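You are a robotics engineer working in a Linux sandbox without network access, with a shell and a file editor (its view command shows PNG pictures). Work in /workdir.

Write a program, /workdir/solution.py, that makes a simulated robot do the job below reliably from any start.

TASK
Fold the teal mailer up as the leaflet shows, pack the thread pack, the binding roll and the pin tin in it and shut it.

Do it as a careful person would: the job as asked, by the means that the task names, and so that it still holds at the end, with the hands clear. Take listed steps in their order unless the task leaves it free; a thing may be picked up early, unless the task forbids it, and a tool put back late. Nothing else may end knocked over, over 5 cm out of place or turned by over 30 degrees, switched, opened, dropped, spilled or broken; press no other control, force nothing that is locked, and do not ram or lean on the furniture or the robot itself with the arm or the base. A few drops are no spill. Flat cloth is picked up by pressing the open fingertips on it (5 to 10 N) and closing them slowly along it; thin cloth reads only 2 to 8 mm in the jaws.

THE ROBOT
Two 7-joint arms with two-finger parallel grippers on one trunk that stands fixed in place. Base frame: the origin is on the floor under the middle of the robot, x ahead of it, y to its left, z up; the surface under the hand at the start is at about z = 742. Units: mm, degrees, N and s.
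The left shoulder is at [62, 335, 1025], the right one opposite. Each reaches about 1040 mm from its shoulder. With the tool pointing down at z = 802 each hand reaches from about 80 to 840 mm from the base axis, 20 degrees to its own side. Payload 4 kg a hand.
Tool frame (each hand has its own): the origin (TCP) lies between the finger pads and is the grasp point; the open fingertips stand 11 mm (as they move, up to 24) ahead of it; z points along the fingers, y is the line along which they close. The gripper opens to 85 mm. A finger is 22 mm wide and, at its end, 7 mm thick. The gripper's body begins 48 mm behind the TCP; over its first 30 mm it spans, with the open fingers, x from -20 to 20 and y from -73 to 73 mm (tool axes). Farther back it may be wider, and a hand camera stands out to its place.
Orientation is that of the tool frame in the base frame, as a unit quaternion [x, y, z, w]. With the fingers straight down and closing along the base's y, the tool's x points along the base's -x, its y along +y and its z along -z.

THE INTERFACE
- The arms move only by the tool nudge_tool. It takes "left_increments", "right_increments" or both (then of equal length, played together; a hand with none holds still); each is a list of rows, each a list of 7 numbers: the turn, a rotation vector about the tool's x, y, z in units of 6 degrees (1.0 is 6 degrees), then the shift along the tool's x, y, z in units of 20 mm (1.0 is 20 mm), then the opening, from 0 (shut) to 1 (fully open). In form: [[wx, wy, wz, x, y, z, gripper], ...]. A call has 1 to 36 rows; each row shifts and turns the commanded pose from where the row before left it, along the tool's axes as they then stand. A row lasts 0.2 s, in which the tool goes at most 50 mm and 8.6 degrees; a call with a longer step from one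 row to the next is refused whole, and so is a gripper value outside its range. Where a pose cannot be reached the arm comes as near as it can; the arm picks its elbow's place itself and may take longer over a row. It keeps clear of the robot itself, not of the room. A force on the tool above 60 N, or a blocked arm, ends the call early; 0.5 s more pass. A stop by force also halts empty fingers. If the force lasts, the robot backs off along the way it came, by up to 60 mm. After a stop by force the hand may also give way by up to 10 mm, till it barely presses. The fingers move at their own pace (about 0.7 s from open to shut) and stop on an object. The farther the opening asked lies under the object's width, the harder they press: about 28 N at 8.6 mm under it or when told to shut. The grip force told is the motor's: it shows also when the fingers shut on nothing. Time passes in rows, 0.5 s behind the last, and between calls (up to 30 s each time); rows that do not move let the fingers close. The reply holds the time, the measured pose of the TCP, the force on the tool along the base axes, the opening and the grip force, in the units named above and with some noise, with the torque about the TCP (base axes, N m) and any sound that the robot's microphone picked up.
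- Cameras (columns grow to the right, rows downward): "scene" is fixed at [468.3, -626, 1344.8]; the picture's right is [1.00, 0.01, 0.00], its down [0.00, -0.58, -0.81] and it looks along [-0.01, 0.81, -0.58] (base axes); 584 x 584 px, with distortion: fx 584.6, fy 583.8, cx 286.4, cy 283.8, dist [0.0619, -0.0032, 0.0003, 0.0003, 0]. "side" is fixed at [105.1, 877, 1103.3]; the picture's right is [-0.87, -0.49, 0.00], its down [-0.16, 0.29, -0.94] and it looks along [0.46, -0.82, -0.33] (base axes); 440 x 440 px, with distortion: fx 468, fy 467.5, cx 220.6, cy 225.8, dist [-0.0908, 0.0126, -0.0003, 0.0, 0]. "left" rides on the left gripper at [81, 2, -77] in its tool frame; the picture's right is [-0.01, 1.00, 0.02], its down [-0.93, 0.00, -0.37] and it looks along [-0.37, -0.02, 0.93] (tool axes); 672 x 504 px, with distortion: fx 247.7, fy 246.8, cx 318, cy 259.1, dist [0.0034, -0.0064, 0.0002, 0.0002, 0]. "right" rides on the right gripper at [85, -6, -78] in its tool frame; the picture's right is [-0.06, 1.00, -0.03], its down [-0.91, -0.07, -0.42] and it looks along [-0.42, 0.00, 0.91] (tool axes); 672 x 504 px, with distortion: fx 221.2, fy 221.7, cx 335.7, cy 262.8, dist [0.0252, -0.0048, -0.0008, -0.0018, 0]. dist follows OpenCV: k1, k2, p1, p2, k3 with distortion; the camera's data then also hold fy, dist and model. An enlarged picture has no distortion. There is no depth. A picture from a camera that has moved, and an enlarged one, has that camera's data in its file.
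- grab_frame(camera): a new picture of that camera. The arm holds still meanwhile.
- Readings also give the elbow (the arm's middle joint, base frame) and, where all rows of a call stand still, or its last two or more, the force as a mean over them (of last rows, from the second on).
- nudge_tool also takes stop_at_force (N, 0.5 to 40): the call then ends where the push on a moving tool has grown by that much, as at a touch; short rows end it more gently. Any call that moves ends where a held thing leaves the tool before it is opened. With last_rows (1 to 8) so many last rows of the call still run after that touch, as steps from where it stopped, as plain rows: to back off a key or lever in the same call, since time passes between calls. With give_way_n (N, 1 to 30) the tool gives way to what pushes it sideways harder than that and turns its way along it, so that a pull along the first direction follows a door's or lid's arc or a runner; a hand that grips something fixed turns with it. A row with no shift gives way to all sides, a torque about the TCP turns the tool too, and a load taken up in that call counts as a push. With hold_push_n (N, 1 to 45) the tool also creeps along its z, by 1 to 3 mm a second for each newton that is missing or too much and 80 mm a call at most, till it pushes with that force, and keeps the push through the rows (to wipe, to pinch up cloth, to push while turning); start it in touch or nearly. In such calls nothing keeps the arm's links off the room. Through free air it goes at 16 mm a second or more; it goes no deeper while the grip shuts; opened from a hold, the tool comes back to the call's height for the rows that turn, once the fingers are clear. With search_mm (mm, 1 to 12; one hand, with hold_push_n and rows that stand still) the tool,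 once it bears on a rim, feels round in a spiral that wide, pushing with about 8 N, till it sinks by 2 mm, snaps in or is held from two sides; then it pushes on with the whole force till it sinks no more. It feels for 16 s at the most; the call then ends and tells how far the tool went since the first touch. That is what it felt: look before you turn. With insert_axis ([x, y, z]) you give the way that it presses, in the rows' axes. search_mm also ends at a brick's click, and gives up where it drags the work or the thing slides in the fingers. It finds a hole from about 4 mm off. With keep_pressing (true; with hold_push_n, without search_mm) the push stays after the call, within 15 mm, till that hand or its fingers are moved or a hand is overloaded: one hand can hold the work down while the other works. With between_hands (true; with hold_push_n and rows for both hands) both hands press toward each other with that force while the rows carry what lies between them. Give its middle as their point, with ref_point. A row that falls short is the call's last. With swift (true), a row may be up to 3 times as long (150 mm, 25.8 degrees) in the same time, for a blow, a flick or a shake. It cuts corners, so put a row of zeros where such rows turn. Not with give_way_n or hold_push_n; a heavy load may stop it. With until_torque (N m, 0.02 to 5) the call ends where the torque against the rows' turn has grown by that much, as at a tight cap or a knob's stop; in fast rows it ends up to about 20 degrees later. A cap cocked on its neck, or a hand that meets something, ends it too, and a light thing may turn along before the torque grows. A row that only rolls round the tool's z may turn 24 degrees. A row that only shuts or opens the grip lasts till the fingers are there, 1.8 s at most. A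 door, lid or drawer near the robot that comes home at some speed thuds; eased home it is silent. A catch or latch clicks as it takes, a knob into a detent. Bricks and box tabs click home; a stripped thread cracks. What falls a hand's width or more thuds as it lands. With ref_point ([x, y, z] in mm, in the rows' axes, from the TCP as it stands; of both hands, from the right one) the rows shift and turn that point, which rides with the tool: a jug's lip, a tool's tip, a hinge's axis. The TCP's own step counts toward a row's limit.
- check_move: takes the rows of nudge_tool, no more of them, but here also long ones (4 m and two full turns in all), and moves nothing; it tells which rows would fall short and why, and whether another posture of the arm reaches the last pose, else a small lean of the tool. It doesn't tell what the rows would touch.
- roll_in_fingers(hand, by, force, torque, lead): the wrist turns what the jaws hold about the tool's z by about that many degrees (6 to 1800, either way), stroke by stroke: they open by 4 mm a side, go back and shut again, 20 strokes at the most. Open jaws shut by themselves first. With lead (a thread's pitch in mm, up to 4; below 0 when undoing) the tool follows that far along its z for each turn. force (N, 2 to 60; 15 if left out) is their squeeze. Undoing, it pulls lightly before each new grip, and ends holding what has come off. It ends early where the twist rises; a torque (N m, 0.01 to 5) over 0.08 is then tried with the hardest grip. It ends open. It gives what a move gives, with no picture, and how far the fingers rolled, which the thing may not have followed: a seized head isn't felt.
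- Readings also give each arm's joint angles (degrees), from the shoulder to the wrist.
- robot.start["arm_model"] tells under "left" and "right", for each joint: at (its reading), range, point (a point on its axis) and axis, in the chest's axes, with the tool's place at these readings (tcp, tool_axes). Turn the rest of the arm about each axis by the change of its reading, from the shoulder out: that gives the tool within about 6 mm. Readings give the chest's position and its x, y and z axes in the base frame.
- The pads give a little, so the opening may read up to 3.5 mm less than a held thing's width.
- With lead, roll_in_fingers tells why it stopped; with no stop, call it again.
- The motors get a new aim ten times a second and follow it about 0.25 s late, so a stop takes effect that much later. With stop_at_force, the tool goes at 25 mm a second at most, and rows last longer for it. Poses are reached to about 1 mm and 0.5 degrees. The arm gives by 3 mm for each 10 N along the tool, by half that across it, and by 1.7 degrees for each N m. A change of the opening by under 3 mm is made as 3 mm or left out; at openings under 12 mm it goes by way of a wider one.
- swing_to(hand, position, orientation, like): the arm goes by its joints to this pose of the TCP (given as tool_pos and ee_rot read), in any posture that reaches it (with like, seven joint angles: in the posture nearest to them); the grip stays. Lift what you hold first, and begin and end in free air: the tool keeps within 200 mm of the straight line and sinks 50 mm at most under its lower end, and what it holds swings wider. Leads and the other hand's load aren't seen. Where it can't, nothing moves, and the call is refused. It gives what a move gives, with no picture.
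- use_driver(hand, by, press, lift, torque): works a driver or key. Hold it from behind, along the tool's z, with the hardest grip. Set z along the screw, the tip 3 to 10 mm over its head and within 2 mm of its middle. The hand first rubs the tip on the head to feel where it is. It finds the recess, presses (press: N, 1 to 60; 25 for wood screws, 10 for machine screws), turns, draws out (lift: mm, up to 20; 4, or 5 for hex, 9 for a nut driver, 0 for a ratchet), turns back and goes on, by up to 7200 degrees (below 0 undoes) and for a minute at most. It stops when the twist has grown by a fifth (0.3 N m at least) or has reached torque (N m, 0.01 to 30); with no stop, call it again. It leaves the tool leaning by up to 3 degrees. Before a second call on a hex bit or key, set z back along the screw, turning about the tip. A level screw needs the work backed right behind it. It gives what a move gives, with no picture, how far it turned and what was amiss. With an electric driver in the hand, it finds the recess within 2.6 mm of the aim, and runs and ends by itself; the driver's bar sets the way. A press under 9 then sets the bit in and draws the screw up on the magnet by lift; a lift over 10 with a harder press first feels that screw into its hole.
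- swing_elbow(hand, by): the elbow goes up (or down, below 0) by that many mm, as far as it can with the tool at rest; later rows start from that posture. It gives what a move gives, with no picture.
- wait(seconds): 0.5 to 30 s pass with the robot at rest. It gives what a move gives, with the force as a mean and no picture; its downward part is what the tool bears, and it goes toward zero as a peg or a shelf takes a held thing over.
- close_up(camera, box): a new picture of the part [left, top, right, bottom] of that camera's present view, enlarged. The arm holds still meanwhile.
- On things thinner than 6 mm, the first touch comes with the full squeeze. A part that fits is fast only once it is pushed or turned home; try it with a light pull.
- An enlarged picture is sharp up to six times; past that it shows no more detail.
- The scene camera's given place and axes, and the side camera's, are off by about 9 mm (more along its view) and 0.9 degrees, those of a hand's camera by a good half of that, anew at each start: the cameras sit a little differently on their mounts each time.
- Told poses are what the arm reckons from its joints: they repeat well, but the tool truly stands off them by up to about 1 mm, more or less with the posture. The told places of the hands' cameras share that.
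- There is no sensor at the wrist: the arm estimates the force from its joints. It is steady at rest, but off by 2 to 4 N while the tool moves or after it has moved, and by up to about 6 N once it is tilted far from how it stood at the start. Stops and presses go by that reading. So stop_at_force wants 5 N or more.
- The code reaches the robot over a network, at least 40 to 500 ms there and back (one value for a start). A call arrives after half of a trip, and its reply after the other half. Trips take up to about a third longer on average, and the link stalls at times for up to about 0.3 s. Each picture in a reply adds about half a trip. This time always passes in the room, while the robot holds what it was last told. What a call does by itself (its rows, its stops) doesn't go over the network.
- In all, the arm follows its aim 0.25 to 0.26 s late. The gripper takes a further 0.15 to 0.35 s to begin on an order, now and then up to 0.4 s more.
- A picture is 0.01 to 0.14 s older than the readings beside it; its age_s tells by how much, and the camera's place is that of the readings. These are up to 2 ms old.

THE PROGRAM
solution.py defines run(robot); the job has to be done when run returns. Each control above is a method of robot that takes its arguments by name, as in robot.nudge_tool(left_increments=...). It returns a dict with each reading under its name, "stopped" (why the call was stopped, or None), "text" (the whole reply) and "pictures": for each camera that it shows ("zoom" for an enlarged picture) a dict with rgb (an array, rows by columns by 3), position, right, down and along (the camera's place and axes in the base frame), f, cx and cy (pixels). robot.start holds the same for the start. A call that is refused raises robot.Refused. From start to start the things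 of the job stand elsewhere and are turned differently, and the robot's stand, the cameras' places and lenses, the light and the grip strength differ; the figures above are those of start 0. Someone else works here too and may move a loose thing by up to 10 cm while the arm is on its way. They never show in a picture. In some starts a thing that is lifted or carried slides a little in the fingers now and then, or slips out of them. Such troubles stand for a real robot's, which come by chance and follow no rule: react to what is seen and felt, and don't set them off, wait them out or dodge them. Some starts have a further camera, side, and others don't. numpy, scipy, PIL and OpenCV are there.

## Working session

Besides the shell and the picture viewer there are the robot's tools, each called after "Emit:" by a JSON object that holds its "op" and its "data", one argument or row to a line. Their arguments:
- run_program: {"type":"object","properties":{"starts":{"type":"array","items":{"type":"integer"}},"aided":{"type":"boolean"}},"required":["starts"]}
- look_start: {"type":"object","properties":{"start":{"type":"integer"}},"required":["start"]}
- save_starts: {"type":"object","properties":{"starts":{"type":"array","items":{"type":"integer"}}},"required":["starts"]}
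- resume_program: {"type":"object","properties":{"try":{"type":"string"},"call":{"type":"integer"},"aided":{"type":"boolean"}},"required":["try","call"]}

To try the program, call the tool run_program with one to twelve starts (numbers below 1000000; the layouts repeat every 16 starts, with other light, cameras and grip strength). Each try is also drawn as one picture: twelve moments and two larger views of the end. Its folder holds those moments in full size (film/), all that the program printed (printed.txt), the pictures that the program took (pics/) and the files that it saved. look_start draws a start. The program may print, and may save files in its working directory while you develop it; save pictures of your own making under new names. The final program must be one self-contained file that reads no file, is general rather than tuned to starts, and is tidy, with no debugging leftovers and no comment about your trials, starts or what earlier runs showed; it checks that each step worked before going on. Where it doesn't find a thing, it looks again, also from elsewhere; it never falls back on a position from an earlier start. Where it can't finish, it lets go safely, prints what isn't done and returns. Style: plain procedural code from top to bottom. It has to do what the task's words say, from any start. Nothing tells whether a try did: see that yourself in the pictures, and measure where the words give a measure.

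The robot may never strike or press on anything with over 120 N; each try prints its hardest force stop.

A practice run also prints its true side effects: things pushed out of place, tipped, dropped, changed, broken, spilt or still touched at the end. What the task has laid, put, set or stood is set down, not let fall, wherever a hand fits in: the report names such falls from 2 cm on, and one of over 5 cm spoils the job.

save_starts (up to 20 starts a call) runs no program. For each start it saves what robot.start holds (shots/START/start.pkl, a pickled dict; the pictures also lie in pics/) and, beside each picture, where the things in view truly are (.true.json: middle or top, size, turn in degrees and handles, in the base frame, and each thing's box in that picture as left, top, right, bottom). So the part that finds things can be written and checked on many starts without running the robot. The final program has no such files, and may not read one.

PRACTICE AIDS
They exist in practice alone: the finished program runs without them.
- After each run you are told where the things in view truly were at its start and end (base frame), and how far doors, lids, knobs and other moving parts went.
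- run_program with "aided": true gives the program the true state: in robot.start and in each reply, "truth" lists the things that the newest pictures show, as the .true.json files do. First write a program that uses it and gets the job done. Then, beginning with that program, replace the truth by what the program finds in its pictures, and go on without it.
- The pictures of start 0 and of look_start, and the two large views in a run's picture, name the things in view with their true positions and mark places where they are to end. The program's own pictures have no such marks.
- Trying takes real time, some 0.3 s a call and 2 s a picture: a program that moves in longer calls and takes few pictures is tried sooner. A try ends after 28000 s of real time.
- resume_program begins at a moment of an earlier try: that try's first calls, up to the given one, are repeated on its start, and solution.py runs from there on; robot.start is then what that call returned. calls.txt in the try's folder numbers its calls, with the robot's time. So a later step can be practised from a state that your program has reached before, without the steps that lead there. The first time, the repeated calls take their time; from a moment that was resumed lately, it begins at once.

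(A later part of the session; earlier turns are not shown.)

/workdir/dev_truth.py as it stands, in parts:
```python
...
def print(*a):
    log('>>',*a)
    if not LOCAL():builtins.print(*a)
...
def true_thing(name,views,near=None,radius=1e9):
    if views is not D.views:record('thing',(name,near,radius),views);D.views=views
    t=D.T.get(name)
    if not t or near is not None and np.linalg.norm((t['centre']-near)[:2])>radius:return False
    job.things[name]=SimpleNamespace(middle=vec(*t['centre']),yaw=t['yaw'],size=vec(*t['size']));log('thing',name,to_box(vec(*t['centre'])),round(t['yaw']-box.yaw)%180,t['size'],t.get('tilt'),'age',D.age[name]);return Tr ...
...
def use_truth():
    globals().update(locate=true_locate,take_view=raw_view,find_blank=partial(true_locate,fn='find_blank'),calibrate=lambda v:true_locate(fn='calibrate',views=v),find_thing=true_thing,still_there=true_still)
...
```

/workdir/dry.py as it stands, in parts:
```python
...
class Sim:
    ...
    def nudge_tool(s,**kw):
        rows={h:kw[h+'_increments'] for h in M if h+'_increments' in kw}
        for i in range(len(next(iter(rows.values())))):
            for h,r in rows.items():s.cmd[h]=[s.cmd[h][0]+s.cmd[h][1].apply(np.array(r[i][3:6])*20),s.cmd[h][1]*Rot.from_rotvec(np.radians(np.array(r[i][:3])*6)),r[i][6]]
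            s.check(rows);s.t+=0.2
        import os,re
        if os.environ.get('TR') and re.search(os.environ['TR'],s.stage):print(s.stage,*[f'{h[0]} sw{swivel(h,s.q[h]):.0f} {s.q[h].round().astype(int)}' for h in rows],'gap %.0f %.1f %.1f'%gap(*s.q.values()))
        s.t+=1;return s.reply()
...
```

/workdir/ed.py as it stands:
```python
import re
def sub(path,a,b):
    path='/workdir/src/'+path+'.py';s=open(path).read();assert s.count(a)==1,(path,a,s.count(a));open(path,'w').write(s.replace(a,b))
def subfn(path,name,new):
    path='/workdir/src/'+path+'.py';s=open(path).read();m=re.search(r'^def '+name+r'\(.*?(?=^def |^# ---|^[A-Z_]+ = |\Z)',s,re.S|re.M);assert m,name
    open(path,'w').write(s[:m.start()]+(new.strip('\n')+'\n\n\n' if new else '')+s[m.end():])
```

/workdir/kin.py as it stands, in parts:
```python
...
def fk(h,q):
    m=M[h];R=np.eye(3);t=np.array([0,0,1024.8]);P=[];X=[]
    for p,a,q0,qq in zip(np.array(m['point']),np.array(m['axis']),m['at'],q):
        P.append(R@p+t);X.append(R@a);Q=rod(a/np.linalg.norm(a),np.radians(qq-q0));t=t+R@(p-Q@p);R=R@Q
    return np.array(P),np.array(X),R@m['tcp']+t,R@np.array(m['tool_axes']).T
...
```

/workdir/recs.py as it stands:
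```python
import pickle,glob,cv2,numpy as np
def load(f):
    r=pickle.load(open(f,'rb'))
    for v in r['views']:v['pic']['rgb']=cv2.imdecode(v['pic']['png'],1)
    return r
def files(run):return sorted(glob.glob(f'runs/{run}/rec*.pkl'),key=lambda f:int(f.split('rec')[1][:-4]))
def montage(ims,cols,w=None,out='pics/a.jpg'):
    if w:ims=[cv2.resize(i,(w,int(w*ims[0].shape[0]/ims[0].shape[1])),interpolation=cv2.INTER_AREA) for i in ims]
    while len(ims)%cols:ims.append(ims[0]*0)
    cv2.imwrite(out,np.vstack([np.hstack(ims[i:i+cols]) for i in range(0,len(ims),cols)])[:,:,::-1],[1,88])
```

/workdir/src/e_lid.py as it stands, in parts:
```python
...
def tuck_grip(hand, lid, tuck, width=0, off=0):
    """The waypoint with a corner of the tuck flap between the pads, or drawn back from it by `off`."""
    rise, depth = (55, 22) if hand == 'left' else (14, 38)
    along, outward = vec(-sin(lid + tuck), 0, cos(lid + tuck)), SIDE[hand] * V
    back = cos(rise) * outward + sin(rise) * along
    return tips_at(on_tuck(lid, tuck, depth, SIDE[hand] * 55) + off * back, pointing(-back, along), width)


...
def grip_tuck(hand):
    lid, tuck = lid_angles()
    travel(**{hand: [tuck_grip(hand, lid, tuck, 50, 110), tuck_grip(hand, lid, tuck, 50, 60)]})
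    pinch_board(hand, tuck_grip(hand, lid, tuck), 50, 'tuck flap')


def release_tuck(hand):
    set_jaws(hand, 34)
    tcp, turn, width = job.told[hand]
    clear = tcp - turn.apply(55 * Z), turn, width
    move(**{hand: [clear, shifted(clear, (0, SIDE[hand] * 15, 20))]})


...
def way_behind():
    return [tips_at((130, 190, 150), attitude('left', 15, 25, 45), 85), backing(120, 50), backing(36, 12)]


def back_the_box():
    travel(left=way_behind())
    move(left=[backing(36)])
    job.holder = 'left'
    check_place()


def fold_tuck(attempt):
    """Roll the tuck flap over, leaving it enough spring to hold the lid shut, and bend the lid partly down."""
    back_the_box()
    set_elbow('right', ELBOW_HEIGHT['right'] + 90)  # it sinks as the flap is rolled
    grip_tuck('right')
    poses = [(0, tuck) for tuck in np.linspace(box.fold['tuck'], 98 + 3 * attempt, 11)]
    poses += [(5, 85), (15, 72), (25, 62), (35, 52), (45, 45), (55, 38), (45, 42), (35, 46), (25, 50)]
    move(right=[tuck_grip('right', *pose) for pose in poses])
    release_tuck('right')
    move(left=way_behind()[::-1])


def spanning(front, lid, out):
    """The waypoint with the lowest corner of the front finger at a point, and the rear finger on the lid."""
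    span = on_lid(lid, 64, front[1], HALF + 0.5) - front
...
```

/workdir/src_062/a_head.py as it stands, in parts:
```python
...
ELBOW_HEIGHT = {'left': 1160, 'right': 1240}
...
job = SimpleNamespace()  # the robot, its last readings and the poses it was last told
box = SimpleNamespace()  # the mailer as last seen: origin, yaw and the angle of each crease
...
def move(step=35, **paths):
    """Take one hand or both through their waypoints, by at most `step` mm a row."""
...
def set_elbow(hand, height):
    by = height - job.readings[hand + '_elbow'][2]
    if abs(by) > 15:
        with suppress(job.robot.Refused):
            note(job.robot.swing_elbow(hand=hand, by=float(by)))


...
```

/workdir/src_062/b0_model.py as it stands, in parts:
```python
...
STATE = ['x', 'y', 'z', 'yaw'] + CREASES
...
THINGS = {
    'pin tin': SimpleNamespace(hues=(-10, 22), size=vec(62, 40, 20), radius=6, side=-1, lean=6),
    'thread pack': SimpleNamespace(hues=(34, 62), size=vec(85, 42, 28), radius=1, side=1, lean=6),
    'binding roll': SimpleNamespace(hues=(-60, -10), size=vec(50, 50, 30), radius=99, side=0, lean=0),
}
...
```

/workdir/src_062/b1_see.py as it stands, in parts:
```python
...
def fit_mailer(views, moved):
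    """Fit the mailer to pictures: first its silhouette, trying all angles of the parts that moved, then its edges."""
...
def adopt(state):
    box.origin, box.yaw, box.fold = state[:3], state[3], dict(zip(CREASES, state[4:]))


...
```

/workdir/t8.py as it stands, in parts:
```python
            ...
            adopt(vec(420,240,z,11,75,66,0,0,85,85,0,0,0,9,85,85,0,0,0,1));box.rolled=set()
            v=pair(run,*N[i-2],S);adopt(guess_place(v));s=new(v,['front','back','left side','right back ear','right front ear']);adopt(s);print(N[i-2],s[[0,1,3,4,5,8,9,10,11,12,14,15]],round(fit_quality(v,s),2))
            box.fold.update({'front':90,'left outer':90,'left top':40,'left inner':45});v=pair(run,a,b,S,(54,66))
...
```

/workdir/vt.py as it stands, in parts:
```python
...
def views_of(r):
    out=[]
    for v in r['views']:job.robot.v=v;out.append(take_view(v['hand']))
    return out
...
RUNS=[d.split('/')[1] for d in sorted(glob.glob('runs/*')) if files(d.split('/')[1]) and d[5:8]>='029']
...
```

```bash
cd /workdir && (time ./drun) 2>&1 | cut -c1-330 | tail -50
```

```text
/workdir/dry.py:17: RuntimeWarning: divide by zero encountered in scalar divide
  q=np.clip(q+dq*min(1,8/abs(dq).max()),RG[:,0],RG[:,1])
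multiprocessing.pool.RemoteTraceback: 
"""
Traceback (most recent call last):
  File "/workdir/./drun", line 39, in one
    D.item=a and a[0];r.stage=f.__name__+''.join(x[0] for x in a);f(*a,0);clear_hands();box.fold.update(ch)
                                                                  ~^^^^^^
  File "/workdir/./drun", line 35, in <lambda>
    st=[(lambda a:survey(),(),{}),(start_front_wall,(),{'front':28}),(fold_front_wall,(),{'front':75}),(raise_back_wall,(),{'back':65}),(slide_if,(),{}),(fold_back_wall,(),{'back':75}),(slide2,(),{})]
                  ~~~~~~^^
  File "<string>", line 13, in survey
Trouble: the views of the flat mailer do not agree
"""

The above exception was the direct cause of the following exception:

Traceback (most recent call last):
  File "/workdir/./drun", line 43, in <module>
    for s in Pool(2).map(one,eval(sys.argv[1]+',') if len(sys.argv)>1 else range(16)):builtins.print(s)
             ~~~~~~~~~~~^^^^^^^^^^^^^^^^^^^^^^^^^^^^^^^^^^^^^^^^^^^^^^^^^^^^^^^^^^^^^
Trouble: the views of the flat mailer do not agree

real	0m2.731s
user	0m5.024s
sys	0m0.115s
```

```bash
cd /workdir && cat src/d_pack.py src/b2_things.py
```

```text
# ---------------------------------------------------------------- packing

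def beside_box(spin, width, height=95):
    """The waypoint by which the right hand passes the open lid."""
    return tips_at((-15, -245, height), attitude('right', 0, 0, spin), width)


def can_reach_inside():
    return np.linalg.norm(to_base((110 + WRIST) * Z) - SHOULDER['right']) < REACH


def views_from(waypoints):
    views = []
    for waypoint in waypoints:
        travel(right=[waypoint])
        views.append(take_view('right'))
    return views


def search_table(names):
    """Look over the table, from one place after another, till all these things are seen."""
    missing = set(names)
    for x, y in ((470, -170), (400, -300), (580, -150), (400, -40)):
        views = views_from([(vec(x, y, box.origin[2] + 250), attitude('right', 0, 0, 160), 85)])
        missing -= {name for name in missing if find_thing(name, views, near=vec(520, -100), radius=330)}
        if not missing:
            return
    raise Trouble('not to be seen: ' + ', '.join(sorted(missing)))


def look_into_box(attempt):
    """Note which things lie in the box, and where. Each attempt looks from other places."""
    views = views_from([tips_at((0, v - 7 * attempt, 115), attitude('right', -6, 0, 180), 85) for v in (30, -30)])
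    travel(right=[beside_box(180, 85, 130)])
    job.packed = {name for name in THINGS
                  if any(find_thing(name, some, near=box.origin, radius=150) for some in (views, views[:1], views[1:]))
                  and (np.abs(to_box(job.things[name].middle)[:2]) < (65, 105)).all()}


def grasp(name, width, above=0):
    """The waypoint with a thing between the pads across its width, and the hand's spin there."""
    thing = job.things[name]
    away = bearing(thing.middle - SHOULDER['right'])
    facing = away + (100 if thing.radius > thing.size[1] else 15 + (thing.yaw - away - 15) % 180)
    point = to_box(thing.middle) + thing.size[2] / 2 * Z
    point[2] -= np.clip(point[2] - 14, 9, 14)
    upright = about(Z, facing - box.yaw) * attitude('right', THINGS[name].lean, 0, 0)
    if name in job.packed:  # the hand has to clear the lid and the nearer side wall
        upright = about(V, -np.clip(point[0] / 2, 0, 20)) * about(U, np.clip(point[1] / 5, -10, 10)) * upright
    turns = [about(about(Z, away - box.yaw).apply(V), -lean) * upright for lean in range(0, 25, 3)]
    turn = easiest('right', turns, lambda t: [tips_at(point + 60 * Z, t)])
    return tips_at(point + above * Z, turn, width), facing - box.yaw, point[2]


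def holds_thing():
    return job.readings['right_finger_force'] > 5 and job.readings['right_width'] > 12


def measure_closely(name):
    hover = grasp(name, 85, 75)[0]
    aside = hover[0] + hover[1].apply((-35, 0, -25)), hover[1], 85
    if not find_thing(name, views_from([aside, hover]), near=job.things[name].middle, radius=160):
        raise Trouble(f'the {name} is no longer where it was')


def pick_up(name, attempt):
    """Measure a thing from close by, look once more that it is still there, and take it."""
    for _ in range(TRIES):
        if name not in job.packed:
            measure_closely(name)
        width = job.things[name].size[1]
        opening = min(85, width + (9, 13, 6, 20, 28)[attempt] + 4 * max(0, job.things[name].misfit - 1))
        travel(right=[grasp(name, opening, above)[0] for above in (75, 35)])
        if name in job.packed or still_there(name, take_view('right')):
            break
    if feel_toward('right', grasp(name, opening)[0], 9) > 5:
        raise Trouble(f'a finger met something beside the {name}')
    for squeeze in (5, 8.5, 12):
        move(right=[grasp(name, width - squeeze)[0]] * 3)
        if job.readings['right_finger_force'] > 12:
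            job.carrying = True
            return
    raise Trouble(f'the {name} is not in the jaws')


def berth(name):
    """Where a thing goes: the pack along the left wall, the tin along the right wall, the roll between them."""
    side = THINGS[name].side
    if side:
        return vec(4, side * (74 - job.things[name].size[1] / 2))
    edges = [to_box(job.things[other].middle)[1] - THINGS[other].side * job.things[other].size[1] / 2
             for other in THINGS if other != name]
    return vec(-8, np.mean(edges))


def is_packed(name):
    if name not in job.packed:
        return False
    thing = job.things[name]
    corners = to_box(thing_corners(thing))
    return (abs(to_box(thing.middle)[1] - berth(name)[1]) < job.leeway and corners[:, 2].max() < 56
            and corners[:, 0].min() > -45 - job.leeway)


def pack(name, attempt):
    """Carry a thing from where it lies to its place in the box and set it down."""
    job.leeway = 6 + 8 * attempt
    if not can_reach_inside():
        slide_mailer(attempt)
        find_mailer([])
    if attempt:
        travel(right=[beside_box(180, 85, 130)])
        look_into_box(attempt)
        if is_packed(name):
            return
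    if name not in job.packed:
        search_table([name])
    pick_up(name, attempt)
    side, width = THINGS[name].side, job.told['right'][2]
    _, first_spin, height = grasp(name, width)
    spin = 180 if side else 90
    turn = attitude('right', -THINGS[name].lean, 10 * side, spin)  # tilted so that the knuckles clear the wall
    height += abs(side) * job.things[name].size[1] / 2 * sin(10) - 1.5
    way = [shifted(job.told['right'], 20 * Z), grasp(name, width, 70)[0]]
    if name not in job.packed:
        way += [beside_box((first_spin + spin) / 2, width), beside_box(spin, width)]
    way += [tips_at((*berth(name), height + 75), turn, width)]
    travel(right=way)
    job.carrying = holds_thing()
    if job.carrying:
        if feel_toward('right', tips_at((*berth(name), height), turn, width), 8) > 10 + job.leeway and holds_thing():
            travel(right=way[::-1])
            raise Trouble(f'the {name} does not go down into the box')
        set_jaws('right', job.readings['right_width'] + 7)
        job.carrying = False
        tcp, turn, width = job.told['right']
        move(right=[(tcp - turn.apply(up * Z), turn, width) for up in (15, 80)])
    look_into_box(attempt)


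# ---------------------------------------------------------------- finding the things

def patches(name, view):
    """The outlines of the patches of a thing's colour in a view, for several ideas of its hue and how vivid it is."""
    hue, vividness, brightness = cv2.split(cv2.cvtColor(view.rgb, cv2.COLOR_RGB2HSV))
    hue = (hue + 180) % 360 - 180
    low, high = THINGS[name].hues
    for least, cast in product((0.2, 0.3, 0.38, 0.46, 0.54, 0.62), (0, -13, 11)):
        mask = (hue > low + cast - 8) & (hue < high + cast + 4) & (vividness > least) & (vividness * brightness > 10)
        _, labels, stats, _ = cv2.connectedComponentsWithStats(np.uint8(mask))
        for label in np.flatnonzero(stats[1:, cv2.CC_STAT_AREA] > 80) + 1:
            patch = labels == label
            outline = cv2.convexHull(cv2.findNonZero(np.uint8(patch)))[:, 0]
            shade = np.median(hue[patch])
            if np.percentile(vividness[cv2.fillConvexPoly(np.uint8(patch), outline, 1) > 0], 25) < 0.3:
                shade = max(shade, 0)  # the tin gleams pink at times, but its white label tells it from the roll
            if low < shade < high and np.percentile(vividness[patch], 80) > least + 0.09:
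                yield outline


def overhangs(thing, view, outline):
    """How far a patch sticks out beyond a thing's silhouette, all round."""
    spokes = np.array(arc(0, 0, 1, 0, 350, 36)).T
    pixels = (outline @ spokes).max(axis=0) + 0.3 - (project(view, thing_corners(thing)) @ spokes).max(axis=0)
    return pixels * ((thing.middle - view.eye) @ view.axes[2]) / view.focal[0]


def fit_thing(name, sightings, spot):
    """Fit a thing, on whichever face it lies, to its outlines in some views."""
    def shaped(numbers):
        x, y, yaw, scale, taller, lift = numbers
        measures = size * (1 + vec(scale, scale, taller) / 100)
        middle = vec(spot[0] + x, spot[1] + y, box.origin[2] + 3.5 + lift + measures[2] / 2)
        return SimpleNamespace(middle=middle, yaw=yaw, size=measures, radius=radius)

    def misses(numbers):
        thing = shaped(numbers)
        return np.concatenate([overhangs(thing, *sighting) for sighting in sightings] + [numbers[3:] * (0.3, 0.3, 1)])

    usual, fits = THINGS[name], []
    for size, radius, doubt in ((usual.size, usual.radius, 0), (usual.size[[0, 2, 1]], 1, 0.8)):
        first = min((vec(0, 0, yaw, 0, 0, 0) for yaw in range(10, 180, 20)), key=lambda numbers: misses(numbers).std())
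        limits = vec(60, 60, 360, 13, 20, 60)
        result = least_squares(misses, first, bounds=(-limits, limits), loss='soft_l1', ftol=1e-3)
        fits.append(shaped(result.x))
        fits[-1].misfit = np.sqrt(2 * result.cost / len(result.fun)) + doubt
    return min(fits, key=lambda thing: thing.misfit)


def find_thing(name, views, near, radius):
    """Find and measure a thing that lies within `radius` of a place. Tells whether it is there."""
    sightings, fits = [], []
    for view in views:
        options = []
        for outline in patches(name, view):
            sights = rays(view, outline)
            ground = view.eye + sights * (box.origin[2] + 18 - view.eye[2]) / np.minimum(sights[:, 2:], -0.01)
            spot, span = cv2.minEnclosingCircle(np.float32(ground[:, :2]))
            if np.linalg.norm(spot - near[:2]) < radius and 0.35 < span / THINGS[name].size[0] < 1.1:
                options.append((fit_thing(name, [(view, outline)], spot), outline))
        if options:
            thing, outline = min(options, key=lambda option: option[0].misfit)
            sightings.append((view, outline))
            fits.append(thing)
    if len(sightings) < len(views):
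        return False
    thing = fit_thing(name, sightings, fits[0].middle)
    if thing.misfit < 3.5:
        job.things[name] = thing
    return thing.misfit < 3.5


def still_there(name, view):
    return any(-8 < np.median(misses) and misses.max() < 2.5 + 2 * job.things[name].misfit
               for misses in (overhangs(job.things[name], view, outline) for outline in patches(name, view)))
```

```bash
cd /workdir && python3 - <<'E'
s=open('drun').read()
s=s.replace("use_truth()\ndef locate(*a):pass","""use_truth()
def locate(*a,**k):pass
def calibrate(v):return True
def push_on(h,d=Z):return 14*(job.told[h][0][2]<box.origin[2]+12 and job.told[h][2]==85)
_ft=feel_toward
def feel_toward(h,w,f):_ft(h,w,f);return 10 if sys._getframe(1).f_code.co_name=='table_in_front' else 0""")
s=s.replace("+[(pack,(n,),{}) for n in THINGS]","")
s=s.replace("{'4':3,'7':3,'5':10,'t':-60}","{'4':3,'7':3,'5':10,'t':-60,'e':60}")
open('drun','w').write(s)
E
(time ./drun) 2>&1 | cut -c1-330 | tail -22
```

```text
  File "<string>", line 14, in survey
  File "<string>", line 25, in search_table
  File "<string>", line 71, in true_thing
ValueError: operands could not be broadcast together with shapes (3,) (2,) 
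"""

The above exception was the direct cause of the following exception:

Traceback (most recent call last):
  File "/workdir/./drun", line 47, in <module>
    for s in Pool(2).map(one,eval(sys.argv[1]+',') if len(sys.argv)>1 else range(16)):builtins.print(s)
             ~~~~~~~~~~~^^^^^^^^^^^^^^^^^^^^^^^^^^^^^^^^^^^^^^^^^^^^^^^^^^^^^^^^^^^^^
ValueError: operands could not be broadcast together with shapes (3,) (2,) 

real	0m3.127s
user	0m5.771s
sys	0m0.073s
```

```bash
cd /workdir && sed -i "s/np.linalg.norm((t\['centre'\]-near)\[:2\])/np.linalg.norm(t['centre'][:2]-near[:2])/" dev_truth.py && (time ./drun) 2>&1 | cut -c1-330 | tail -22
```

```text
/workdir/dry.py:17: RuntimeWarning: divide by zero encountered in scalar divide
  q=np.clip(q+dq*min(1,8/abs(dq).max()),RG[:,0],RG[:,1])
0 [400. 280.  11.] sw[67, 54] t488 <lambda>(r2:-344 r3:-344 r4:-328 r5:-328 r6:-344 r7:-328 relbow:-123 rtrunk:-121) start_front_wall(gap:5 lelbow:-9) fold_front_wall(lelbow:-2) raise_back_wall(lelbow:-11) fold_sidel(l7:1) fold_sider(l4:-1)
1 [430. 220.  11.] sw[69, 58] t489 <lambda>(r2:-347 r3:-347 r4:-334 r5:-334 r6:-347 r7:-334 relbow:-123 rtrunk:-125) start_front_wall(gap:5 lelbow:18) fold_front_wall(lelbow:32) raise_back_wall(lelbow:43) fold_tuck(relbow:36)
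2 [430. 220.  11.] sw[69, 57] t493 <lambda>(r2:-347 r3:-347 r4:-342 r5:-342 r6:-347 r7:-342 relbow:-123 rtrunk:-119) start_front_wall(gap:5 lelbow:41) fold_tuck(relbow:53)
3 [430. 220.  11.] sw[68, -3] t487 <lambda>(r1:-140 r3:-335 r4:-335 r6:-335 r7:-335 relbow:3 rtrunk:-122) start_front_wall(r1:-344 r3:-344 r4:-344 r7:-344 lelbow:-25) fold_front_wall(lelbow:-14 r1:-336 r3:-336 r4:-336 r7:-336) raise_back_wall(r1:-453 r3:-453 r4:-453 r7:-453 lelbow:-30) slide_if(r1:-21 r3:-21) fold_back_wall(r1:-
4 [410. 275.  11.] sw[68, 56] t488 <lambda>(r2:-347 r3:-347 r4:-330 r5:-330 r6:-347 r7:-330 relbow:-128 rtrunk:-115) start_front_wall(gap:5 lelbow:-10) fold_front_wall(lelbow:0) raise_back_wall(lelbow:-6) fold_sidel(l7:3) fold_sider(l4:1)
5 [445. 220.  11.] sw[67, 55] t490 <lambda>(r2:-343 r3:-343 r5:-344 r6:-343 r7:-344 relbow:-123 rtrunk:-120) start_front_wall(gap:5 lelbow:51) fold_tuck(relbow:-43)
6 [420. 280.  11.] sw[65, 51] t489 <lambda>(r2:-341 r3:-341 r4:-324 r5:-324 r6:-341 r7:-324 relbow:-123 rtrunk:-123) start_front_wall(gap:5 lelbow:-8) fold_front_wall(lelbow:-4) raise_back_wall(lelbow:-17) fold_sidel(l7:0) fold_sider(l4:2)
7 [430. 220.  11.] sw[68, 56] t490 <lambda>(r2:-344 r3:-344 r4:-335 r5:-319 r6:-344 r7:-335 relbow:-128 rtrunk:-101) start_front_wall(gap:5 lelbow:-8) fold_front_wall(lelbow:-0) raise_back_wall(lelbow:27) fold_tuck(relbow:28)
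8 [420. 250.  11.] sw[66, 55] t491 <lambda>(r2:-341 r3:-341 r4:1 r5:-331 r6:-341 r7:-331 relbow:-123 rtrunk:-122) start_front_wall(gap:3 lelbow:20) fold_front_wall(lelbow:34) raise_back_wall(lelbow:57) fold_sider(l4:3)
9 [430. 220.  11.] sw[67, -3] t486 <lambda>(r1:-11 r2:-356 r3:-358 r4:-358 r6:-358 r7:-358 relbow:-122 rtrunk:-121) start_front_wall(r1:-316 r3:-316 r4:-316 r7:-316 lelbow:3) fold_front_wall(lelbow:42 r1:-314 r3:-314 r4:-312 r7:-314) raise_back_wall(r1:-482 r3:-482 r4:-482 r7:-482 lelbow:39) slide_if(r1:-11 r3:-11) fold_back_wal
10 [410. 260.  11.] sw[67, 55] t489 <lambda>(r2:-343 r3:-343 r4:-327 r5:-327 r6:-343 r7:-327 relbow:-128 rtrunk:-104) start_front_wall(gap:5 lelbow:-8) fold_front_wall(lelbow:4) raise_back_wall(lelbow:9) fold_sider(l4:1)
11 [430. 220.  11.] sw[69, -3] t487 <lambda>(r1:1 r2:-355 r3:-358 r4:-358 r6:-358 r7:-358 relbow:-122 rtrunk:-121) start_front_wall(r1:-325 r3:-325 r4:-325 r7:-325 lelbow:-25) fold_front_wall(lelbow:-13 r1:-316 r3:-316 r4:-316 r7:-313) raise_back_wall(r1:-425 r3:-425 r4:-425 r7:-425 lelbow:-31) slide_if(r1:1 r3:-0) fold_back_wal
12 [430. 260.  11.] sw[67, 56] t489 <lambda>(r2:-402 r4:-402 r5:-402 r6:-402 r7:-402 relbow:-128 rtrunk:-92) start_front_wall(gap:5 lelbow:-19) fold_front_wall(lelbow:-11) raise_back_wall(lelbow:-21)
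13 [430. 275.  11.] sw[67, 55] t488 <lambda>(l7:2 r2:-347 r3:-347 r4:-334 r5:-334 r6:-347 r7:-334 relbow:-123 rtrunk:-123) start_front_wall(gap:5 l6:-0 lelbow:7) fold_front_wall(l6:2 lelbow:17) raise_back_wall(lelbow:19) fold_sidel(l7:2)
14 [430. 220.  11.] sw[69, -3] t493 <lambda>(r1:-140 r3:-333 r4:-333 r6:-333 r7:-333 relbow:-6 rtrunk:-122) start_front_wall(r1:-229 r3:-229 r7:-229 lelbow:7) fold_front_wall(lelbow:5 r1:-255 r3:-255 r7:-255) raise_back_wall(r1:-419 r3:-419 r7:-419) slide_if(r3:-0) fold_back_wall(r1:-85 r3:-85) slide2(r1:-363 r3:-363 r4:3 r7:-36
15 [440. 260.  11.] sw[66, 55] t493 <lambda>(r2:-344 r3:-344 r4:-351 r5:-330 r6:-351 r7:-351 relbow:-128 rtrunk:-114) start_front_wall(gap:5 lelbow:9) fold_front_wall(lelbow:18)

real	1m10.173s
user	2m5.995s
sys	0m0.118s
```

```bash
cd /workdir && sed -i "s/st=\[(lambda a:survey(),/st=[(lambda a:(take_posture(),survey()),/" drun && cat kin.py | cut -c1-220 && python3 - <<'E'
from kin import *
import glob,collections
R=collections.defaultdict(list)
for f in glob.glob('runs/04[578]*/joints.txt'):
    for l in open(f):
        a=l.split();h=a[2];q=np.array(a[3:],float);R[a[1],h].append((round(fk(h,q)[0][3][2]),f.split('/')[1]))
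for k,v in R.items():
    if min(v)[0]<1080:print(k,sorted(v)[:4])
E
./drun 2>&1 | cut -c1-250 | tail -16
```

```text
import numpy as np,pickle
from scipy.spatial.transform import Rotation as Rot
M=pickle.load(open('/workdir/shots/0/start.pkl','rb'))['arm_model']
def rod(a,t):
    K=np.array([[0,-a[2],a[1]],[a[2],0,-a[0]],[-a[1],a[0],0]]);return np.eye(3)+np.sin(t)*K+(1-np.cos(t))*K@K
def fk(h,q):
    m=M[h];R=np.eye(3);t=np.array([0,0,1024.8]);P=[];X=[]
    for p,a,q0,qq in zip(np.array(m['point']),np.array(m['axis']),m['at'],q):
        P.append(R@p+t);X.append(R@a);Q=rod(a/np.linalg.norm(a),np.radians(qq-q0));t=t+R@(p-Q@p);R=R@Q
    return np.array(P),np.array(X),R@m['tcp']+t,R@np.array(m['tool_axes']).T
def swivel(h,q):
    P=fk(h,q)[0];d=P[5]-P[1];d/=np.linalg.norm(d);l=np.cross([0,0,1],d);l/=np.linalg.norm(l);u=np.cross(d,l);e=P[3]-P[1]
    return np.degrees(np.arctan2(e@l*(1 if h=='left' else -1),e@u))
def chain(h,q):
    P,X,t,R=fk(h,q);k=np.linspace(0,1,12)[:,None];N=[P[1],P[3],P[5],t-40*R[:,2]]
    return np.vstack([a+(b-a)*k for a,b in zip(N,N[1:])])
def gap(ql,qr):
    D=np.linalg.norm(chain('left',ql)[:,None]-chain('right',qr),axis=2);i=np.unravel_index(D.argmin(),D.shape);return D.min(),i[0]/12,i[1]/12
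if __name__=='__main__':
    import glob,sys
    for f in sorted(glob.glob(sys.argv[1]+'/rec*.pkl')):
        r=pickle.load(open(f,'rb'));q={h:r['st'][h+'_joint angles'] for h in M}
        print(f[-6:-4],r['tag'],*[f"{h[0]} sw{swivel(h,q[h]):.0f} "+' '.join(f'{x:.0f}' for x in q[h])+' |' for h in q],'gap %.0f %.1f %.1f'%gap(*q.values()))
('start_front_wall', 'left') [(875, '047_start131'), (875, '047_start131'), (875, '047_start139'), (876, '047_start131')]
('fold_front_wall', 'left') [(895, '047_start142'), (898, '047_start139'), (902, '047_start131'), (905, '047_start131')]
('raise_back_wall', 'left') [(978, '047_start139'), (979, '047_start131'), (986, '045_start112'), (989, '048_start169')]
('fold_ears_left', 'left') [(953, '048_start160'), (956, '048_start173'), (957, '048_start160'), (960, '047_start139')]
('fold_ears_right', 'right') [(962, '048_start166'), (975, '048_start170'), (977, '045_start112'), (980, '045_start112')]
('fold_side_left', 'left') [(946, '045_start112'), (947, '045_start112'), (947, '045_start112'), (947, '045_start112')]
('fold_side_right', 'right') [(984, '048_start166'), (984, '048_start166'), (993, '048_start166'), (994, '048_start164')]
('fold_wing_left', 'right') [(984, '048_start166'), (984, '048_start166'), (984, '048_start166'), (984, '048_start166')]
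('fold_tuck', 'right') [(965, '047_start133'), (966, '047_start133'), (970, '047_start133'), (970, '047_start133')]
0 [400. 280.  11.] sw[67, 54] t484 start_front_wall(gap:5 lelbow:-9) fold_front_wall(lelbow:-2) raise_back_wall(lelbow:-11) fold_sidel(l7:1) fold_sider(l4:-1)
1 [430. 220.  11.] sw[69, 57] t485 start_front_wall(gap:5 lelbow:18) fold_front_wall(lelbow:32) raise_back_wall(lelbow:43) fold_tuck(relbow:49)
2 [430. 220.  11.] sw[69, 57] t489 start_front_wall(gap:5 lelbow:41) fold_tuck(relbow:53)
3 [430. 220.  11.] sw[68, 56] t485 start_front_wall(gap:5 lelbow:-25) fold_front_wall(lelbow:-14) raise_back_wall(lelbow:-30) fold_tuck(relbow:38)
4 [410. 275.  11.] sw[68, 56] t484 start_front_wall(gap:5 lelbow:-10) fold_front_wall(lelbow:0) raise_back_wall(lelbow:-6) fold_sidel(l7:3) fold_sider(l4:1)
5 [445. 220.  11.] sw[67, 56] t486 start_front_wall(gap:5 lelbow:51) fold_tuck(relbow:-46)
6 [420. 280.  11.] sw[65, 52] t485 start_front_wall(gap:5 lelbow:-8) fold_front_wall(lelbow:-4) raise_back_wall(lelbow:-17) fold_sidel(l7:0) fold_sider(l4:2)
7 [430. 220.  11.] sw[68, 56] t486 start_front_wall(gap:5 lelbow:-8) fold_front_wall(lelbow:-0) raise_back_wall(lelbow:27) fold_tuck(relbow:15)
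8 [420. 250.  11.] sw[66, 55] t487 start_front_wall(gap:3 lelbow:20) fold_front_wall(lelbow:34) raise_back_wall(lelbow:57) fold_sider(l4:3)
9 [430. 220.  11.] sw[67, 55] t484 start_front_wall(gap:5 lelbow:3) fold_front_wall(lelbow:42) raise_back_wall(lelbow:39) fold_tuck(relbow:-35)
10 [410. 260.  11.] sw[67, 55] t485 start_front_wall(gap:5 lelbow:-8) fold_front_wall(lelbow:4) raise_back_wall(lelbow:9) fold_sider(l4:1)
11 [430. 220.  11.] sw[69, 57] t485 start_front_wall(gap:5 lelbow:-25) fold_front_wall(lelbow:-13) raise_back_wall(lelbow:-31) fold_earsl(lelbow:55) fold_sidel(lelbow:60) fold_tuck(relbow:52)
12 [430. 260.  11.] sw[67, 56] t485 start_front_wall(gap:5 lelbow:-19) fold_front_wall(lelbow:-11) raise_back_wall(lelbow:-21)
13 [430. 275.  11.] sw[67, 55] t484 start_front_wall(gap:5 l6:-0 lelbow:7) fold_front_wall(l6:2 lelbow:17) raise_back_wall(lelbow:19) fold_sidel(l7:2)
14 [430. 220.  11.] sw[69, 57] t491 start_front_wall(gap:5 lelbow:7) fold_front_wall(lelbow:5) fold_tuck(relbow:48)
15 [440. 260.  11.] sw[66, 55] t489 start_front_wall(gap:5 lelbow:9) fold_front_wall(lelbow:18)
```

```bash
cd /workdir && python3 - <<'E'
from ed import *
subfn('e_lid','fold_tuck','''def fold_tuck(attempt):
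    """Roll the tuck flap over, leaving it enough spring to hold the lid shut, and bend the lid partly down."""
    back_the_box()
    set_elbow('right', ELBOW_HEIGHT['right'] + 90)
    grip_tuck('right')
    poses = [(0, tuck) for tuck in np.linspace(box.fold['tuck'], 98 + 3 * attempt, 11)]
    poses += [(5, 85), (15, 72), (25, 62), (35, 52), (45, 45), (55, 38), (45, 42), (35, 46), (25, 50)]
    path = [tuck_grip('right', *pose) for pose in poses]
    move(right=path[:7])
    set_elbow('right', ELBOW_HEIGHT['right'])  # it sinks as the flap is rolled
    move(right=path[7:])
    release_tuck('right')
    move(left=way_behind()[::-1])
''')
E
TR=fold_tuck ./drun 5 2>&1 | cut -c1-200 | tail -16;  TR=fold_tuck ./drun 0 2>&1 | cut -c1-200 | grep " r sw" | head -8; ./drun 1,2,3,7,9,11,14 2>&1 | cut -c1-250 | tail -7
```

```text
fold_tuck l sw32 [-20  65 -35  70   7  77 -13] gap 349 2.9 2.9
fold_tuck l sw32 [-21  64 -35  73   7  75 -13] gap 343 2.9 2.9
fold_tuck r sw84 [-19  86 -85  83  13  38  77] gap 252 2.8 2.9
fold_tuck r sw84 [-13  87 -84  82  13  33  77] gap 200 2.7 2.9
fold_tuck r sw89 [-18  95 -84 104  44   4 112] gap 205 2.8 2.9
fold_tuck r sw84 [-20  96 -75 114  49 -12 127] gap 220 2.9 2.9
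fold_tuck r sw84 [-20  96 -75 114  49 -12 127] gap 220 2.9 2.9
fold_tuck r sw89 [-31  97 -80 119  51  -3 125] gap 285 2.9 2.9
fold_tuck l sw42 [-48  56 -50  71  15  82  38] gap 442 2.9 2.9
fold_tuck l sw68 [-80  71 -76  89  17  78  97] r sw51 [-30  55 -67 118  -3  14  78] gap 523 2.9 2.9
5 [445. 220.  11.] sw[67, 55] t487 start_front_wall(gap:5 lelbow:51) fold_tuck(relbow:-42)
fold_tuck r sw100 [-13  95 -99  89  46  34  49] gap 252 2.8 2.9
fold_tuck r sw98 [ -6  95 -96  86  48  30  48] gap 200 2.7 2.9
fold_tuck r sw59 [ -4  75 -61 107  65 -26  74] gap 205 2.8 2.9
fold_tuck r sw30 [ 12  64 -32 117  57 -61  89] gap 220 2.9 2.9
fold_tuck r sw30 [ 12  64 -32 117  57 -61  89] gap 220 2.9 2.9
fold_tuck r sw27 [  3  60 -30 124  65 -63  86] gap 285 2.9 2.9
fold_tuck l sw68 [-84  72 -75  83  18  87 103] r sw64 [-23  64 -78 119  71  16   1] gap 474 0.0 2.9
1 [430. 220.  11.] sw[69, 57] t486 start_front_wall(gap:5 lelbow:18) fold_front_wall(lelbow:32) raise_back_wall(lelbow:43) fold_tuck(relbow:50)
2 [430. 220.  11.] sw[69, 57] t490 start_front_wall(gap:5 lelbow:41) fold_tuck(relbow:54)
3 [430. 220.  11.] sw[68, 56] t486 start_front_wall(gap:5 lelbow:-25) fold_front_wall(lelbow:-14) raise_back_wall(lelbow:-30) fold_tuck(relbow:39)
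7 [430. 220.  11.] sw[68, 56] t487 start_front_wall(gap:5 lelbow:-8) fold_front_wall(lelbow:-0) raise_back_wall(lelbow:27) fold_tuck(relbow:15)
9 [430. 220.  11.] sw[67, 55] t485 start_front_wall(gap:5 lelbow:3) fold_front_wall(lelbow:42) raise_back_wall(lelbow:39) fold_tuck(relbow:-35)
11 [430. 220.  11.] sw[69, 57] t486 start_front_wall(gap:5 lelbow:-25) fold_front_wall(lelbow:-13) raise_back_wall(lelbow:-31) fold_earsl(lelbow:55) fold_sidel(lelbow:60) fold_tuck(relbow:53)
14 [430. 220.  11.] sw[69, 57] t492 start_front_wall(gap:5 lelbow:7) fold_front_wall(lelbow:5) fold_tuck(relbow:48)
```

```bash
cd /workdir && python3 - <<'E'
from kin import *
for run in ('047_start133','048_start169','048_start160'):
  print(run);last=None
  for l in open(f'runs/{run}/joints.txt'):
    a=l.split()
    if a[1]=='fold_tuck' and a[2]=='right':
        q=np.array(a[3:],float)
        if last is None or abs(q-last).max()>2:print(a[0],q.round(),fk('right',q)[0][3].round())
        last=q
E
sed -i "s/\*\[f'{h\[0\]} sw{swivel(h,s.q\[h\]):.0f} {s.q\[h\].round().astype(int)}' for h in rows\]/*[f'{h[0]} sw{swivel(h,s.q[h]):.0f} {s.q[h].round().astype(int)} min{s.log[s.stage][h[0]+\"elbow\"]+900:.0f}' for h in rows]/" dry.py; TR=fold_tuck ./drun 5 2>&1 | cut -c1-200 | tail -10
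```

```text
047_start133
438 [-31.  60. -72. 115.  21.  18.  56.] [ 366. -525. 1237.]
443 [-21.  45. -48. 115. -50.  25. 121.] [ 332. -441. 1326.]
444 [-12.  65. -51.  84. -46.  46. 125.] [ 431. -415. 1205.]
445 [ -6.  68. -52.  82. -47.  41. 126.] [ 445. -379. 1186.]
446 [-20.  98. -78. 111.  48.  -7. 129.] [ 449. -482.  970.]
448 [-31.  99. -82. 116.  49.   1. 128.] [ 412. -553.  966.]
450 [-28.  56. -65. 115.  -7.  17.  82.] [ 358. -502. 1267.]
451 [-30.  59. -70. 115.  13.  17.  64.] [ 365. -519. 1245.]
048_start169
325 [-33.  62. -74. 121.  36.  13.  41.] [ 364. -536. 1230.]
329 [-23.  45. -51. 122. -58.  20. 131.] [ 329. -454. 1324.]
330 [-13.  64. -51.  90. -50.  44. 125.] [ 424. -421. 1215.]
331 [ -7.  67. -52.  88. -52.  38. 127.] [ 441. -386. 1195.]
332 [-18.  94. -71. 118.  47. -20. 129.] [ 456. -472. 1001.]
334 [-30.  94. -74. 124.  50. -12. 126.] [ 418. -551. 1005.]
336 [-30.  56. -66. 121.  -5.  11.  81.] [ 352. -510. 1268.]
337 [-32.  59. -71. 121.  22.  12.  55.] [ 360. -526. 1245.]
048_start160
337 [-23.  60. -74. 119.  56.  11.  15.] [ 390. -480. 1238.]
341 [-14.  45. -52. 120. -66.  16. 131.] [ 342. -408. 1327.]
342 [ -7.  63. -52.  92. -57.  36. 134.] [ 429. -383. 1220.]
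343 [ -1.  66. -54.  89. -58.  32. 135.] [ 443. -343. 1198.]
344 [ -9.  92. -71. 116.  39. -25. 134.] [ 474. -403. 1015.]
346 [-20.  90. -72. 124.  40. -22. 133.] [ 453. -480. 1030.]
348 [-20.  52. -64. 120. -20.   7.  89.] [ 368. -448. 1287.]
349 [-23.  60. -73. 120.  54.  10.  17.] [ 388. -477. 1244.]
fold_tuck l sw32 [-21  64 -35  73   7  75 -13] min1180 gap 343 2.9 2.9
fold_tuck r sw84 [-19  86 -85  83  13  38  77] min1062 gap 252 2.8 2.9
fold_tuck r sw84 [-13  87 -84  82  13  33  77] min1055 gap 200 2.7 2.9
fold_tuck r sw89 [-18  95 -84 104  44   4 112] min996 gap 205 2.8 2.9
fold_tuck r sw84 [-20  96 -75 114  49 -12 127] min858 gap 220 2.9 2.9
fold_tuck r sw84 [-20  96 -75 114  49 -12 127] min858 gap 220 2.9 2.9
fold_tuck r sw89 [-31  97 -80 119  51  -3 125] min858 gap 285 2.9 2.9
fold_tuck l sw42 [-48  56 -50  71  15  82  38] min1180 gap 442 2.9 2.9
fold_tuck l sw68 [-80  71 -76  89  17  78  97] min1165 r sw51 [-30  55 -67 118  -3  14  78] min858 gap 523 2.9 2.9
5 [445. 220.  11.] sw[67, 55] t487 start_front_wall(gap:5 lelbow:51) fold_tuck(relbow:-42)
```

```bash
cd /workdir && python3 - <<'E'
from ed import *
subfn('e_lid','fold_tuck','''def fold_tuck(attempt):
    """Roll the tuck flap over, leaving it enough spring to hold the lid shut, and bend the lid partly down."""
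    back_the_box()
    set_elbow('right', ELBOW_HEIGHT['right'] + 90)  # it sinks as the flap is rolled
    grip_tuck('right')
    poses = [(0, tuck) for tuck in np.linspace(box.fold['tuck'], 98 + 3 * attempt, 11)]
    poses += [(5, 85), (15, 72), (25, 62), (35, 52), (45, 45), (55, 38), (45, 42), (35, 46), (25, 50)]
    move(right=[tuck_grip('right', *pose) for pose in poses])
    release_tuck('right')
    move(left=way_behind()[::-1])
''')
E
cat t2.py; cat u.py
```

```text
from vt import *
from multiprocessing import Pool
SH=['x','y','z','yaw']+[(k[0].upper() if k in('front','back') else k if ' ' not in k else ''.join(w[0] for w in k.split())) for k in CREASES]
LONG={'front':'front wall','back':'back wall','lid':'lid','tuck':'tuck flap'}
for _h in HANDS:LONG.update({_h+' front ear':_h+' front ear',_h+' back ear':_h+' back ear',_h+' outer':_h+' outer wall',_h+' top':_h+' wall top',_h+' inner':_h+' inner wall',_h+' wing':_h+' lid wing'})
def one(run):
    calib(run);out=[];S={}
    for n,f in enumerate(files(run),1):
        r=load(f)
        if r['fn']!='locate' or n<3:continue
        t=st(r['state']);args=[a for a in r['args'] if a in CREASES or a.endswith('side')]
        if r['stage'].startswith('fold_side') and list(r['args'])==['front','back']:
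            h=r['stage'].split()[1];box.fold.update({h+' outer':90,h+' top':40,h+' inner':45})
        elif run<'045':
            for k,d in zip(CREASES,(t-st(r['prior']))[4:]):
                k=k.split()[0]+' side' if k.endswith(('outer','top','inner')) else k
                if abs(d)>10 and k not in args:args.append(k)
        t0=time.time();V_=views_of(r);p=now();s=fit_mailer(V_,args);S[n]=(p,s,t,args);adopt(s);e=s-t;e[2]=0
        q=fit_quality(V_,s) if 'fit_quality' in globals() else 0
        for i,k in enumerate(CREASES):
            if r['age'].get('teal mailer '+LONG[k],9)>.6:e[4+i]=0
        for h in HANDS:
            i=STATE.index(h+' top');e[i+1]=e[i]+e[i+1] if e[i] and e[i+1] else 0;e[i]=0
        tol=np.array([3,3,9,1.2]+[2.5 if k in('front','back','lid') else 5.5 if not k.endswith('inner') else 30 for k in CREASES])
        tilt=r['T']['teal mailer'].get('tilt',0)
        out.append((run[:3]+'_'+run[9:],n,r['stage'],e,abs(e)>tol,t,time.time()-t0,tilt,q))
        if (abs(e)>3*tol).any():adopt(np.r_[t[:2],s[2],t[3:]])
    pickle.dump((dict(job.trim),S),open(f'/tmp/{run}.pk','wb'))
    return out
if __name__=='__main__':
    R=[r for r in RUNS if re.search(sys.argv[1],r)];O=sum(Pool(2).map(one,R,1),[])
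    for run,n,stage,e,bad,t,dt,tilt,q in O:
        if bad.any():print(run,n,stage.replace('fold_','')[:14],*[f'{SH[i]}{"" if i<4 else round(t[i])}{e[i]:+.1f}' for i in np.flatnonzero(bad)],f'tilt{tilt}'*(tilt>1),f'q{q:.2f}')
    print(len(O),'bad',sum(o[4].any() for o in O),'time',np.mean([o[6] for o in O]).round(2),'rms',dict(zip(SH,np.sqrt(np.mean([np.minimum(o[3]**2,100) for o in O],0)).round(1).tolist())))
    print('lowq',[(o[0],o[1],round(float(o[8]),2)) for o in sorted(O,key=lambda o:o[8])[:8] if o[8]])
    import collections;A=collections.defaultdict(list)
    for o in O:A[o[2].split(' ')[0].replace('fold_','')].append(o[3][[0,1,3]])
    print({k:(np.mean(v,0).round(1).tolist()) for k,v in A.items()})
    for st_,ks in (('fold_ears left',['lfe','lbe']),('fold_ears right',['rfe','rbe']),('fold_wing right',['rw']),('fold_wing left',['lw']),('fold_tuck',['tuck','lid'])):
        print(st_,{k:np.percentile([o[3][SH.index(k)] for o in O if o[2]==st_ and o[5][SH.index(k)]>20 and o[3][SH.index(k)]] or [0],[0,20,50,80,100]).round(1).tolist() for k in ks})
    print('q',np.percentile([o[8] for o in O if o[7]<3],[0,1,5,50]))
# helpers for unaided records
from vt import *
def urec(run,n):
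    r=load(glob.glob(f'runs/{run}/**/urec{n:02d}.pkl',recursive=True)[0]);job.trim=r['trim'];box.rolled=set(r['rolled']);adopt(st(r['prior']));return r,views_of(r)
def show_things(views,name='pics/a.jpg',k=1):
    ims=[]
    for v in views:
        im=cv2.resize(np.uint8(np.clip(v.rgb*1.2,0,255)),None,fx=k,fy=k)
        for t in job.things.values():cv2.polylines(im,[cv2.convexHull(np.int32(project(v,thing_corners(t))*k))],True,(0,255,0),1)
        ims.append(im)
    cv2.imwrite(name,np.hstack(ims)[...,::-1])
import json
def pview(run,n,hand='right'):
    p=json.load(open(f'runs/{run}/pics/{n:03d}_{hand}.json'));p['rgb']=cv2.imread(f'runs/{run}/pics/{n:03d}_{hand}.png')[...,::-1].copy()
    s={}
    for h in HANDS:s.update({h+'_tool_pos':[0,0,5000],h+'_ee_rot':[0,1,0,0],h+'_width':85,h+'_elbow':[0,0,5400]})
    job.robot.v=dict(st=s,pic=p);return take_view(hand)
job.trim={h:np.zeros(6) for h in HANDS}
```

```bash
cd /workdir && cat vt.py | head -30; cat > t10.py <<'E'
from t2 import *
def one(run):
    trim,S=pickle.load(open(f'/tmp/{run}.pk','rb'));job.trim=trim;out=[]
    for n,f in enumerate(files(run),1):
        if n not in S:continue
        p,s,t,args=S[n]
        if 'left side' not in args:continue
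        r=load(f);adopt(p);box.rolled=set();s2=fit_mailer(views_of(r),args+['right back ear','right front ear'])
        I=[STATE.index(k) for k in('right back ear','right front ear')]
        out.append(f"{run} {n} prior{p[I]} old{s[I]} new{s2[I]} true{t[I]} F,B {t[4:6]} {box.rolled}")
    return out
if __name__=='__main__':
    R=[r for r in RUNS if r>'045' and os.path.exists(f'/tmp/{r}.pk')]
    for o in sum(Pool(2).map(one,R,1),[]):print(o)
E
python3 t10.py
```

```text
# offline vision harness
import glob,time,sys,os
os.environ['OMP_NUM_THREADS']=os.environ['OPENBLAS_NUM_THREADS']='1'
from recs import *
cv2.setNumThreads(1)
exec(''.join(open(f).read() for f in sorted(glob.glob('src/*.py'))))
np.set_printoptions(precision=1,suppress=True,linewidth=200)
class Rb:
    def grab_frame(s,camera):return dict(s.v['st'],text='',pictures={camera:s.v['pic']})
job.robot=Rb();job.readings={};job.clicks=0;job.told={h:(0,0,85) for h in HANDS};job.things={};job.packed=set()
def views_of(r):
    out=[]
    for v in r['views']:job.robot.v=v;out.append(take_view(v['hand']))
    return out
def st(s):return np.r_[s[0],s[1],[s[2].get(k,0) for k in CREASES]]
def now():return st((box.origin,box.yaw,box.fold))
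def draw(view,state,k=2,crop=True,truth=None):
    im=cv2.resize(np.uint8(np.clip(view.rgb*1.25,0,255)),None,fx=k,fy=k,interpolation=cv2.INTER_CUBIC)
    e=visible_edges(view,state);m=matched_edges(view,state,3)
    for p,w,d in zip(e.pixels,m.weights,m.misses):cv2.circle(im,tuple(np.int32(((p+.5)*k-.5)*16)),22,(255,255,0) if w>.5 and abs(d)<1.2 else (255,0,0),-1,cv2.LINE_AA,4)
    h=cv2.resize(np.uint8(view.gain==0),im.shape[1::-1],interpolation=0)>0;im[h]=im[h]*.7+np.array([60,0,60])
    if crop and len(e.pixels):
        lo,hi=e.pixels.min(0)-15,e.pixels.max(0)+15;s=min(max(hi-lo),503);c=np.clip((lo+hi)/2-s/2,0,view.size-s-1)
        im=im[int(c[1]*k):int((c[1]+s)*k),int(c[0]*k):int((c[0]+s)*k)];im=cv2.resize(im,(600,600))
    return im
RUNS=[d.split('/')[1] for d in sorted(glob.glob('runs/*')) if files(d.split('/')[1]) and d[5:8]>='029']
def calib(run):
    box.rolled=set();job.trim={h:np.zeros(6) for h in HANDS};F=files(run)
    r=[q for q in map(load,F[:3]) if q['fn']=='calibrate'][0];t=st(r['state']);adopt(t+np.r_[6,-5,8,1,np.zeros(16)]);V_=views_of(r);calibrate(V_);return V_,t
045_start106 25 prior[86.7 88. ] old[88.1 89.4] new[88.2 89.8] true[86.3 87.5] F,B [87.6 89.4] {'left'}
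045_start112 23 prior[90.3 89.5] old[91.6 90.6] new[91.7 90.7] true[90.4 88.1] F,B [87.6 89.4] {'left'}
045_start97 27 prior[87.8 87.1] old[88.8 88.2] new[88.9 88.3] true[88.6 86. ] F,B [87.6 90. ] {'left'}
047_start130 21 prior[87.5 88.7] old[88.1 89.8] new[88.1 90. ] true[87.  88.2] F,B [87.6 90. ] {'left'}
047_start131 23 prior[88.7 87.4] old[90.8 89.3] new[90.9 89.7] true[88.2 86.1] F,B [87.6 89.4] {'left'}
047_start133 23 prior[88.1 87.2] old[89.4 86.9] new[89.4 86.9] true[87.4 84.5] F,B [87.1 88.9] {'left'}
047_start139 21 prior[87.8 87.6] old[89.6 89.8] new[89.7 90.1] true[87.6 87.2] F,B [87.6 89.4] {'left'}
047_start140 21 prior[89.4 87.1] old[89.9 87.7] new[90.1 87.9] true[88.9 86. ] F,B [87.1 88.9] {'left'}
047_start142 21 prior[88.3 86.2] old[90.  87.9] new[90.1 88.5] true[87.6 85.3] F,B [87.6 89.4] {'left'}
```

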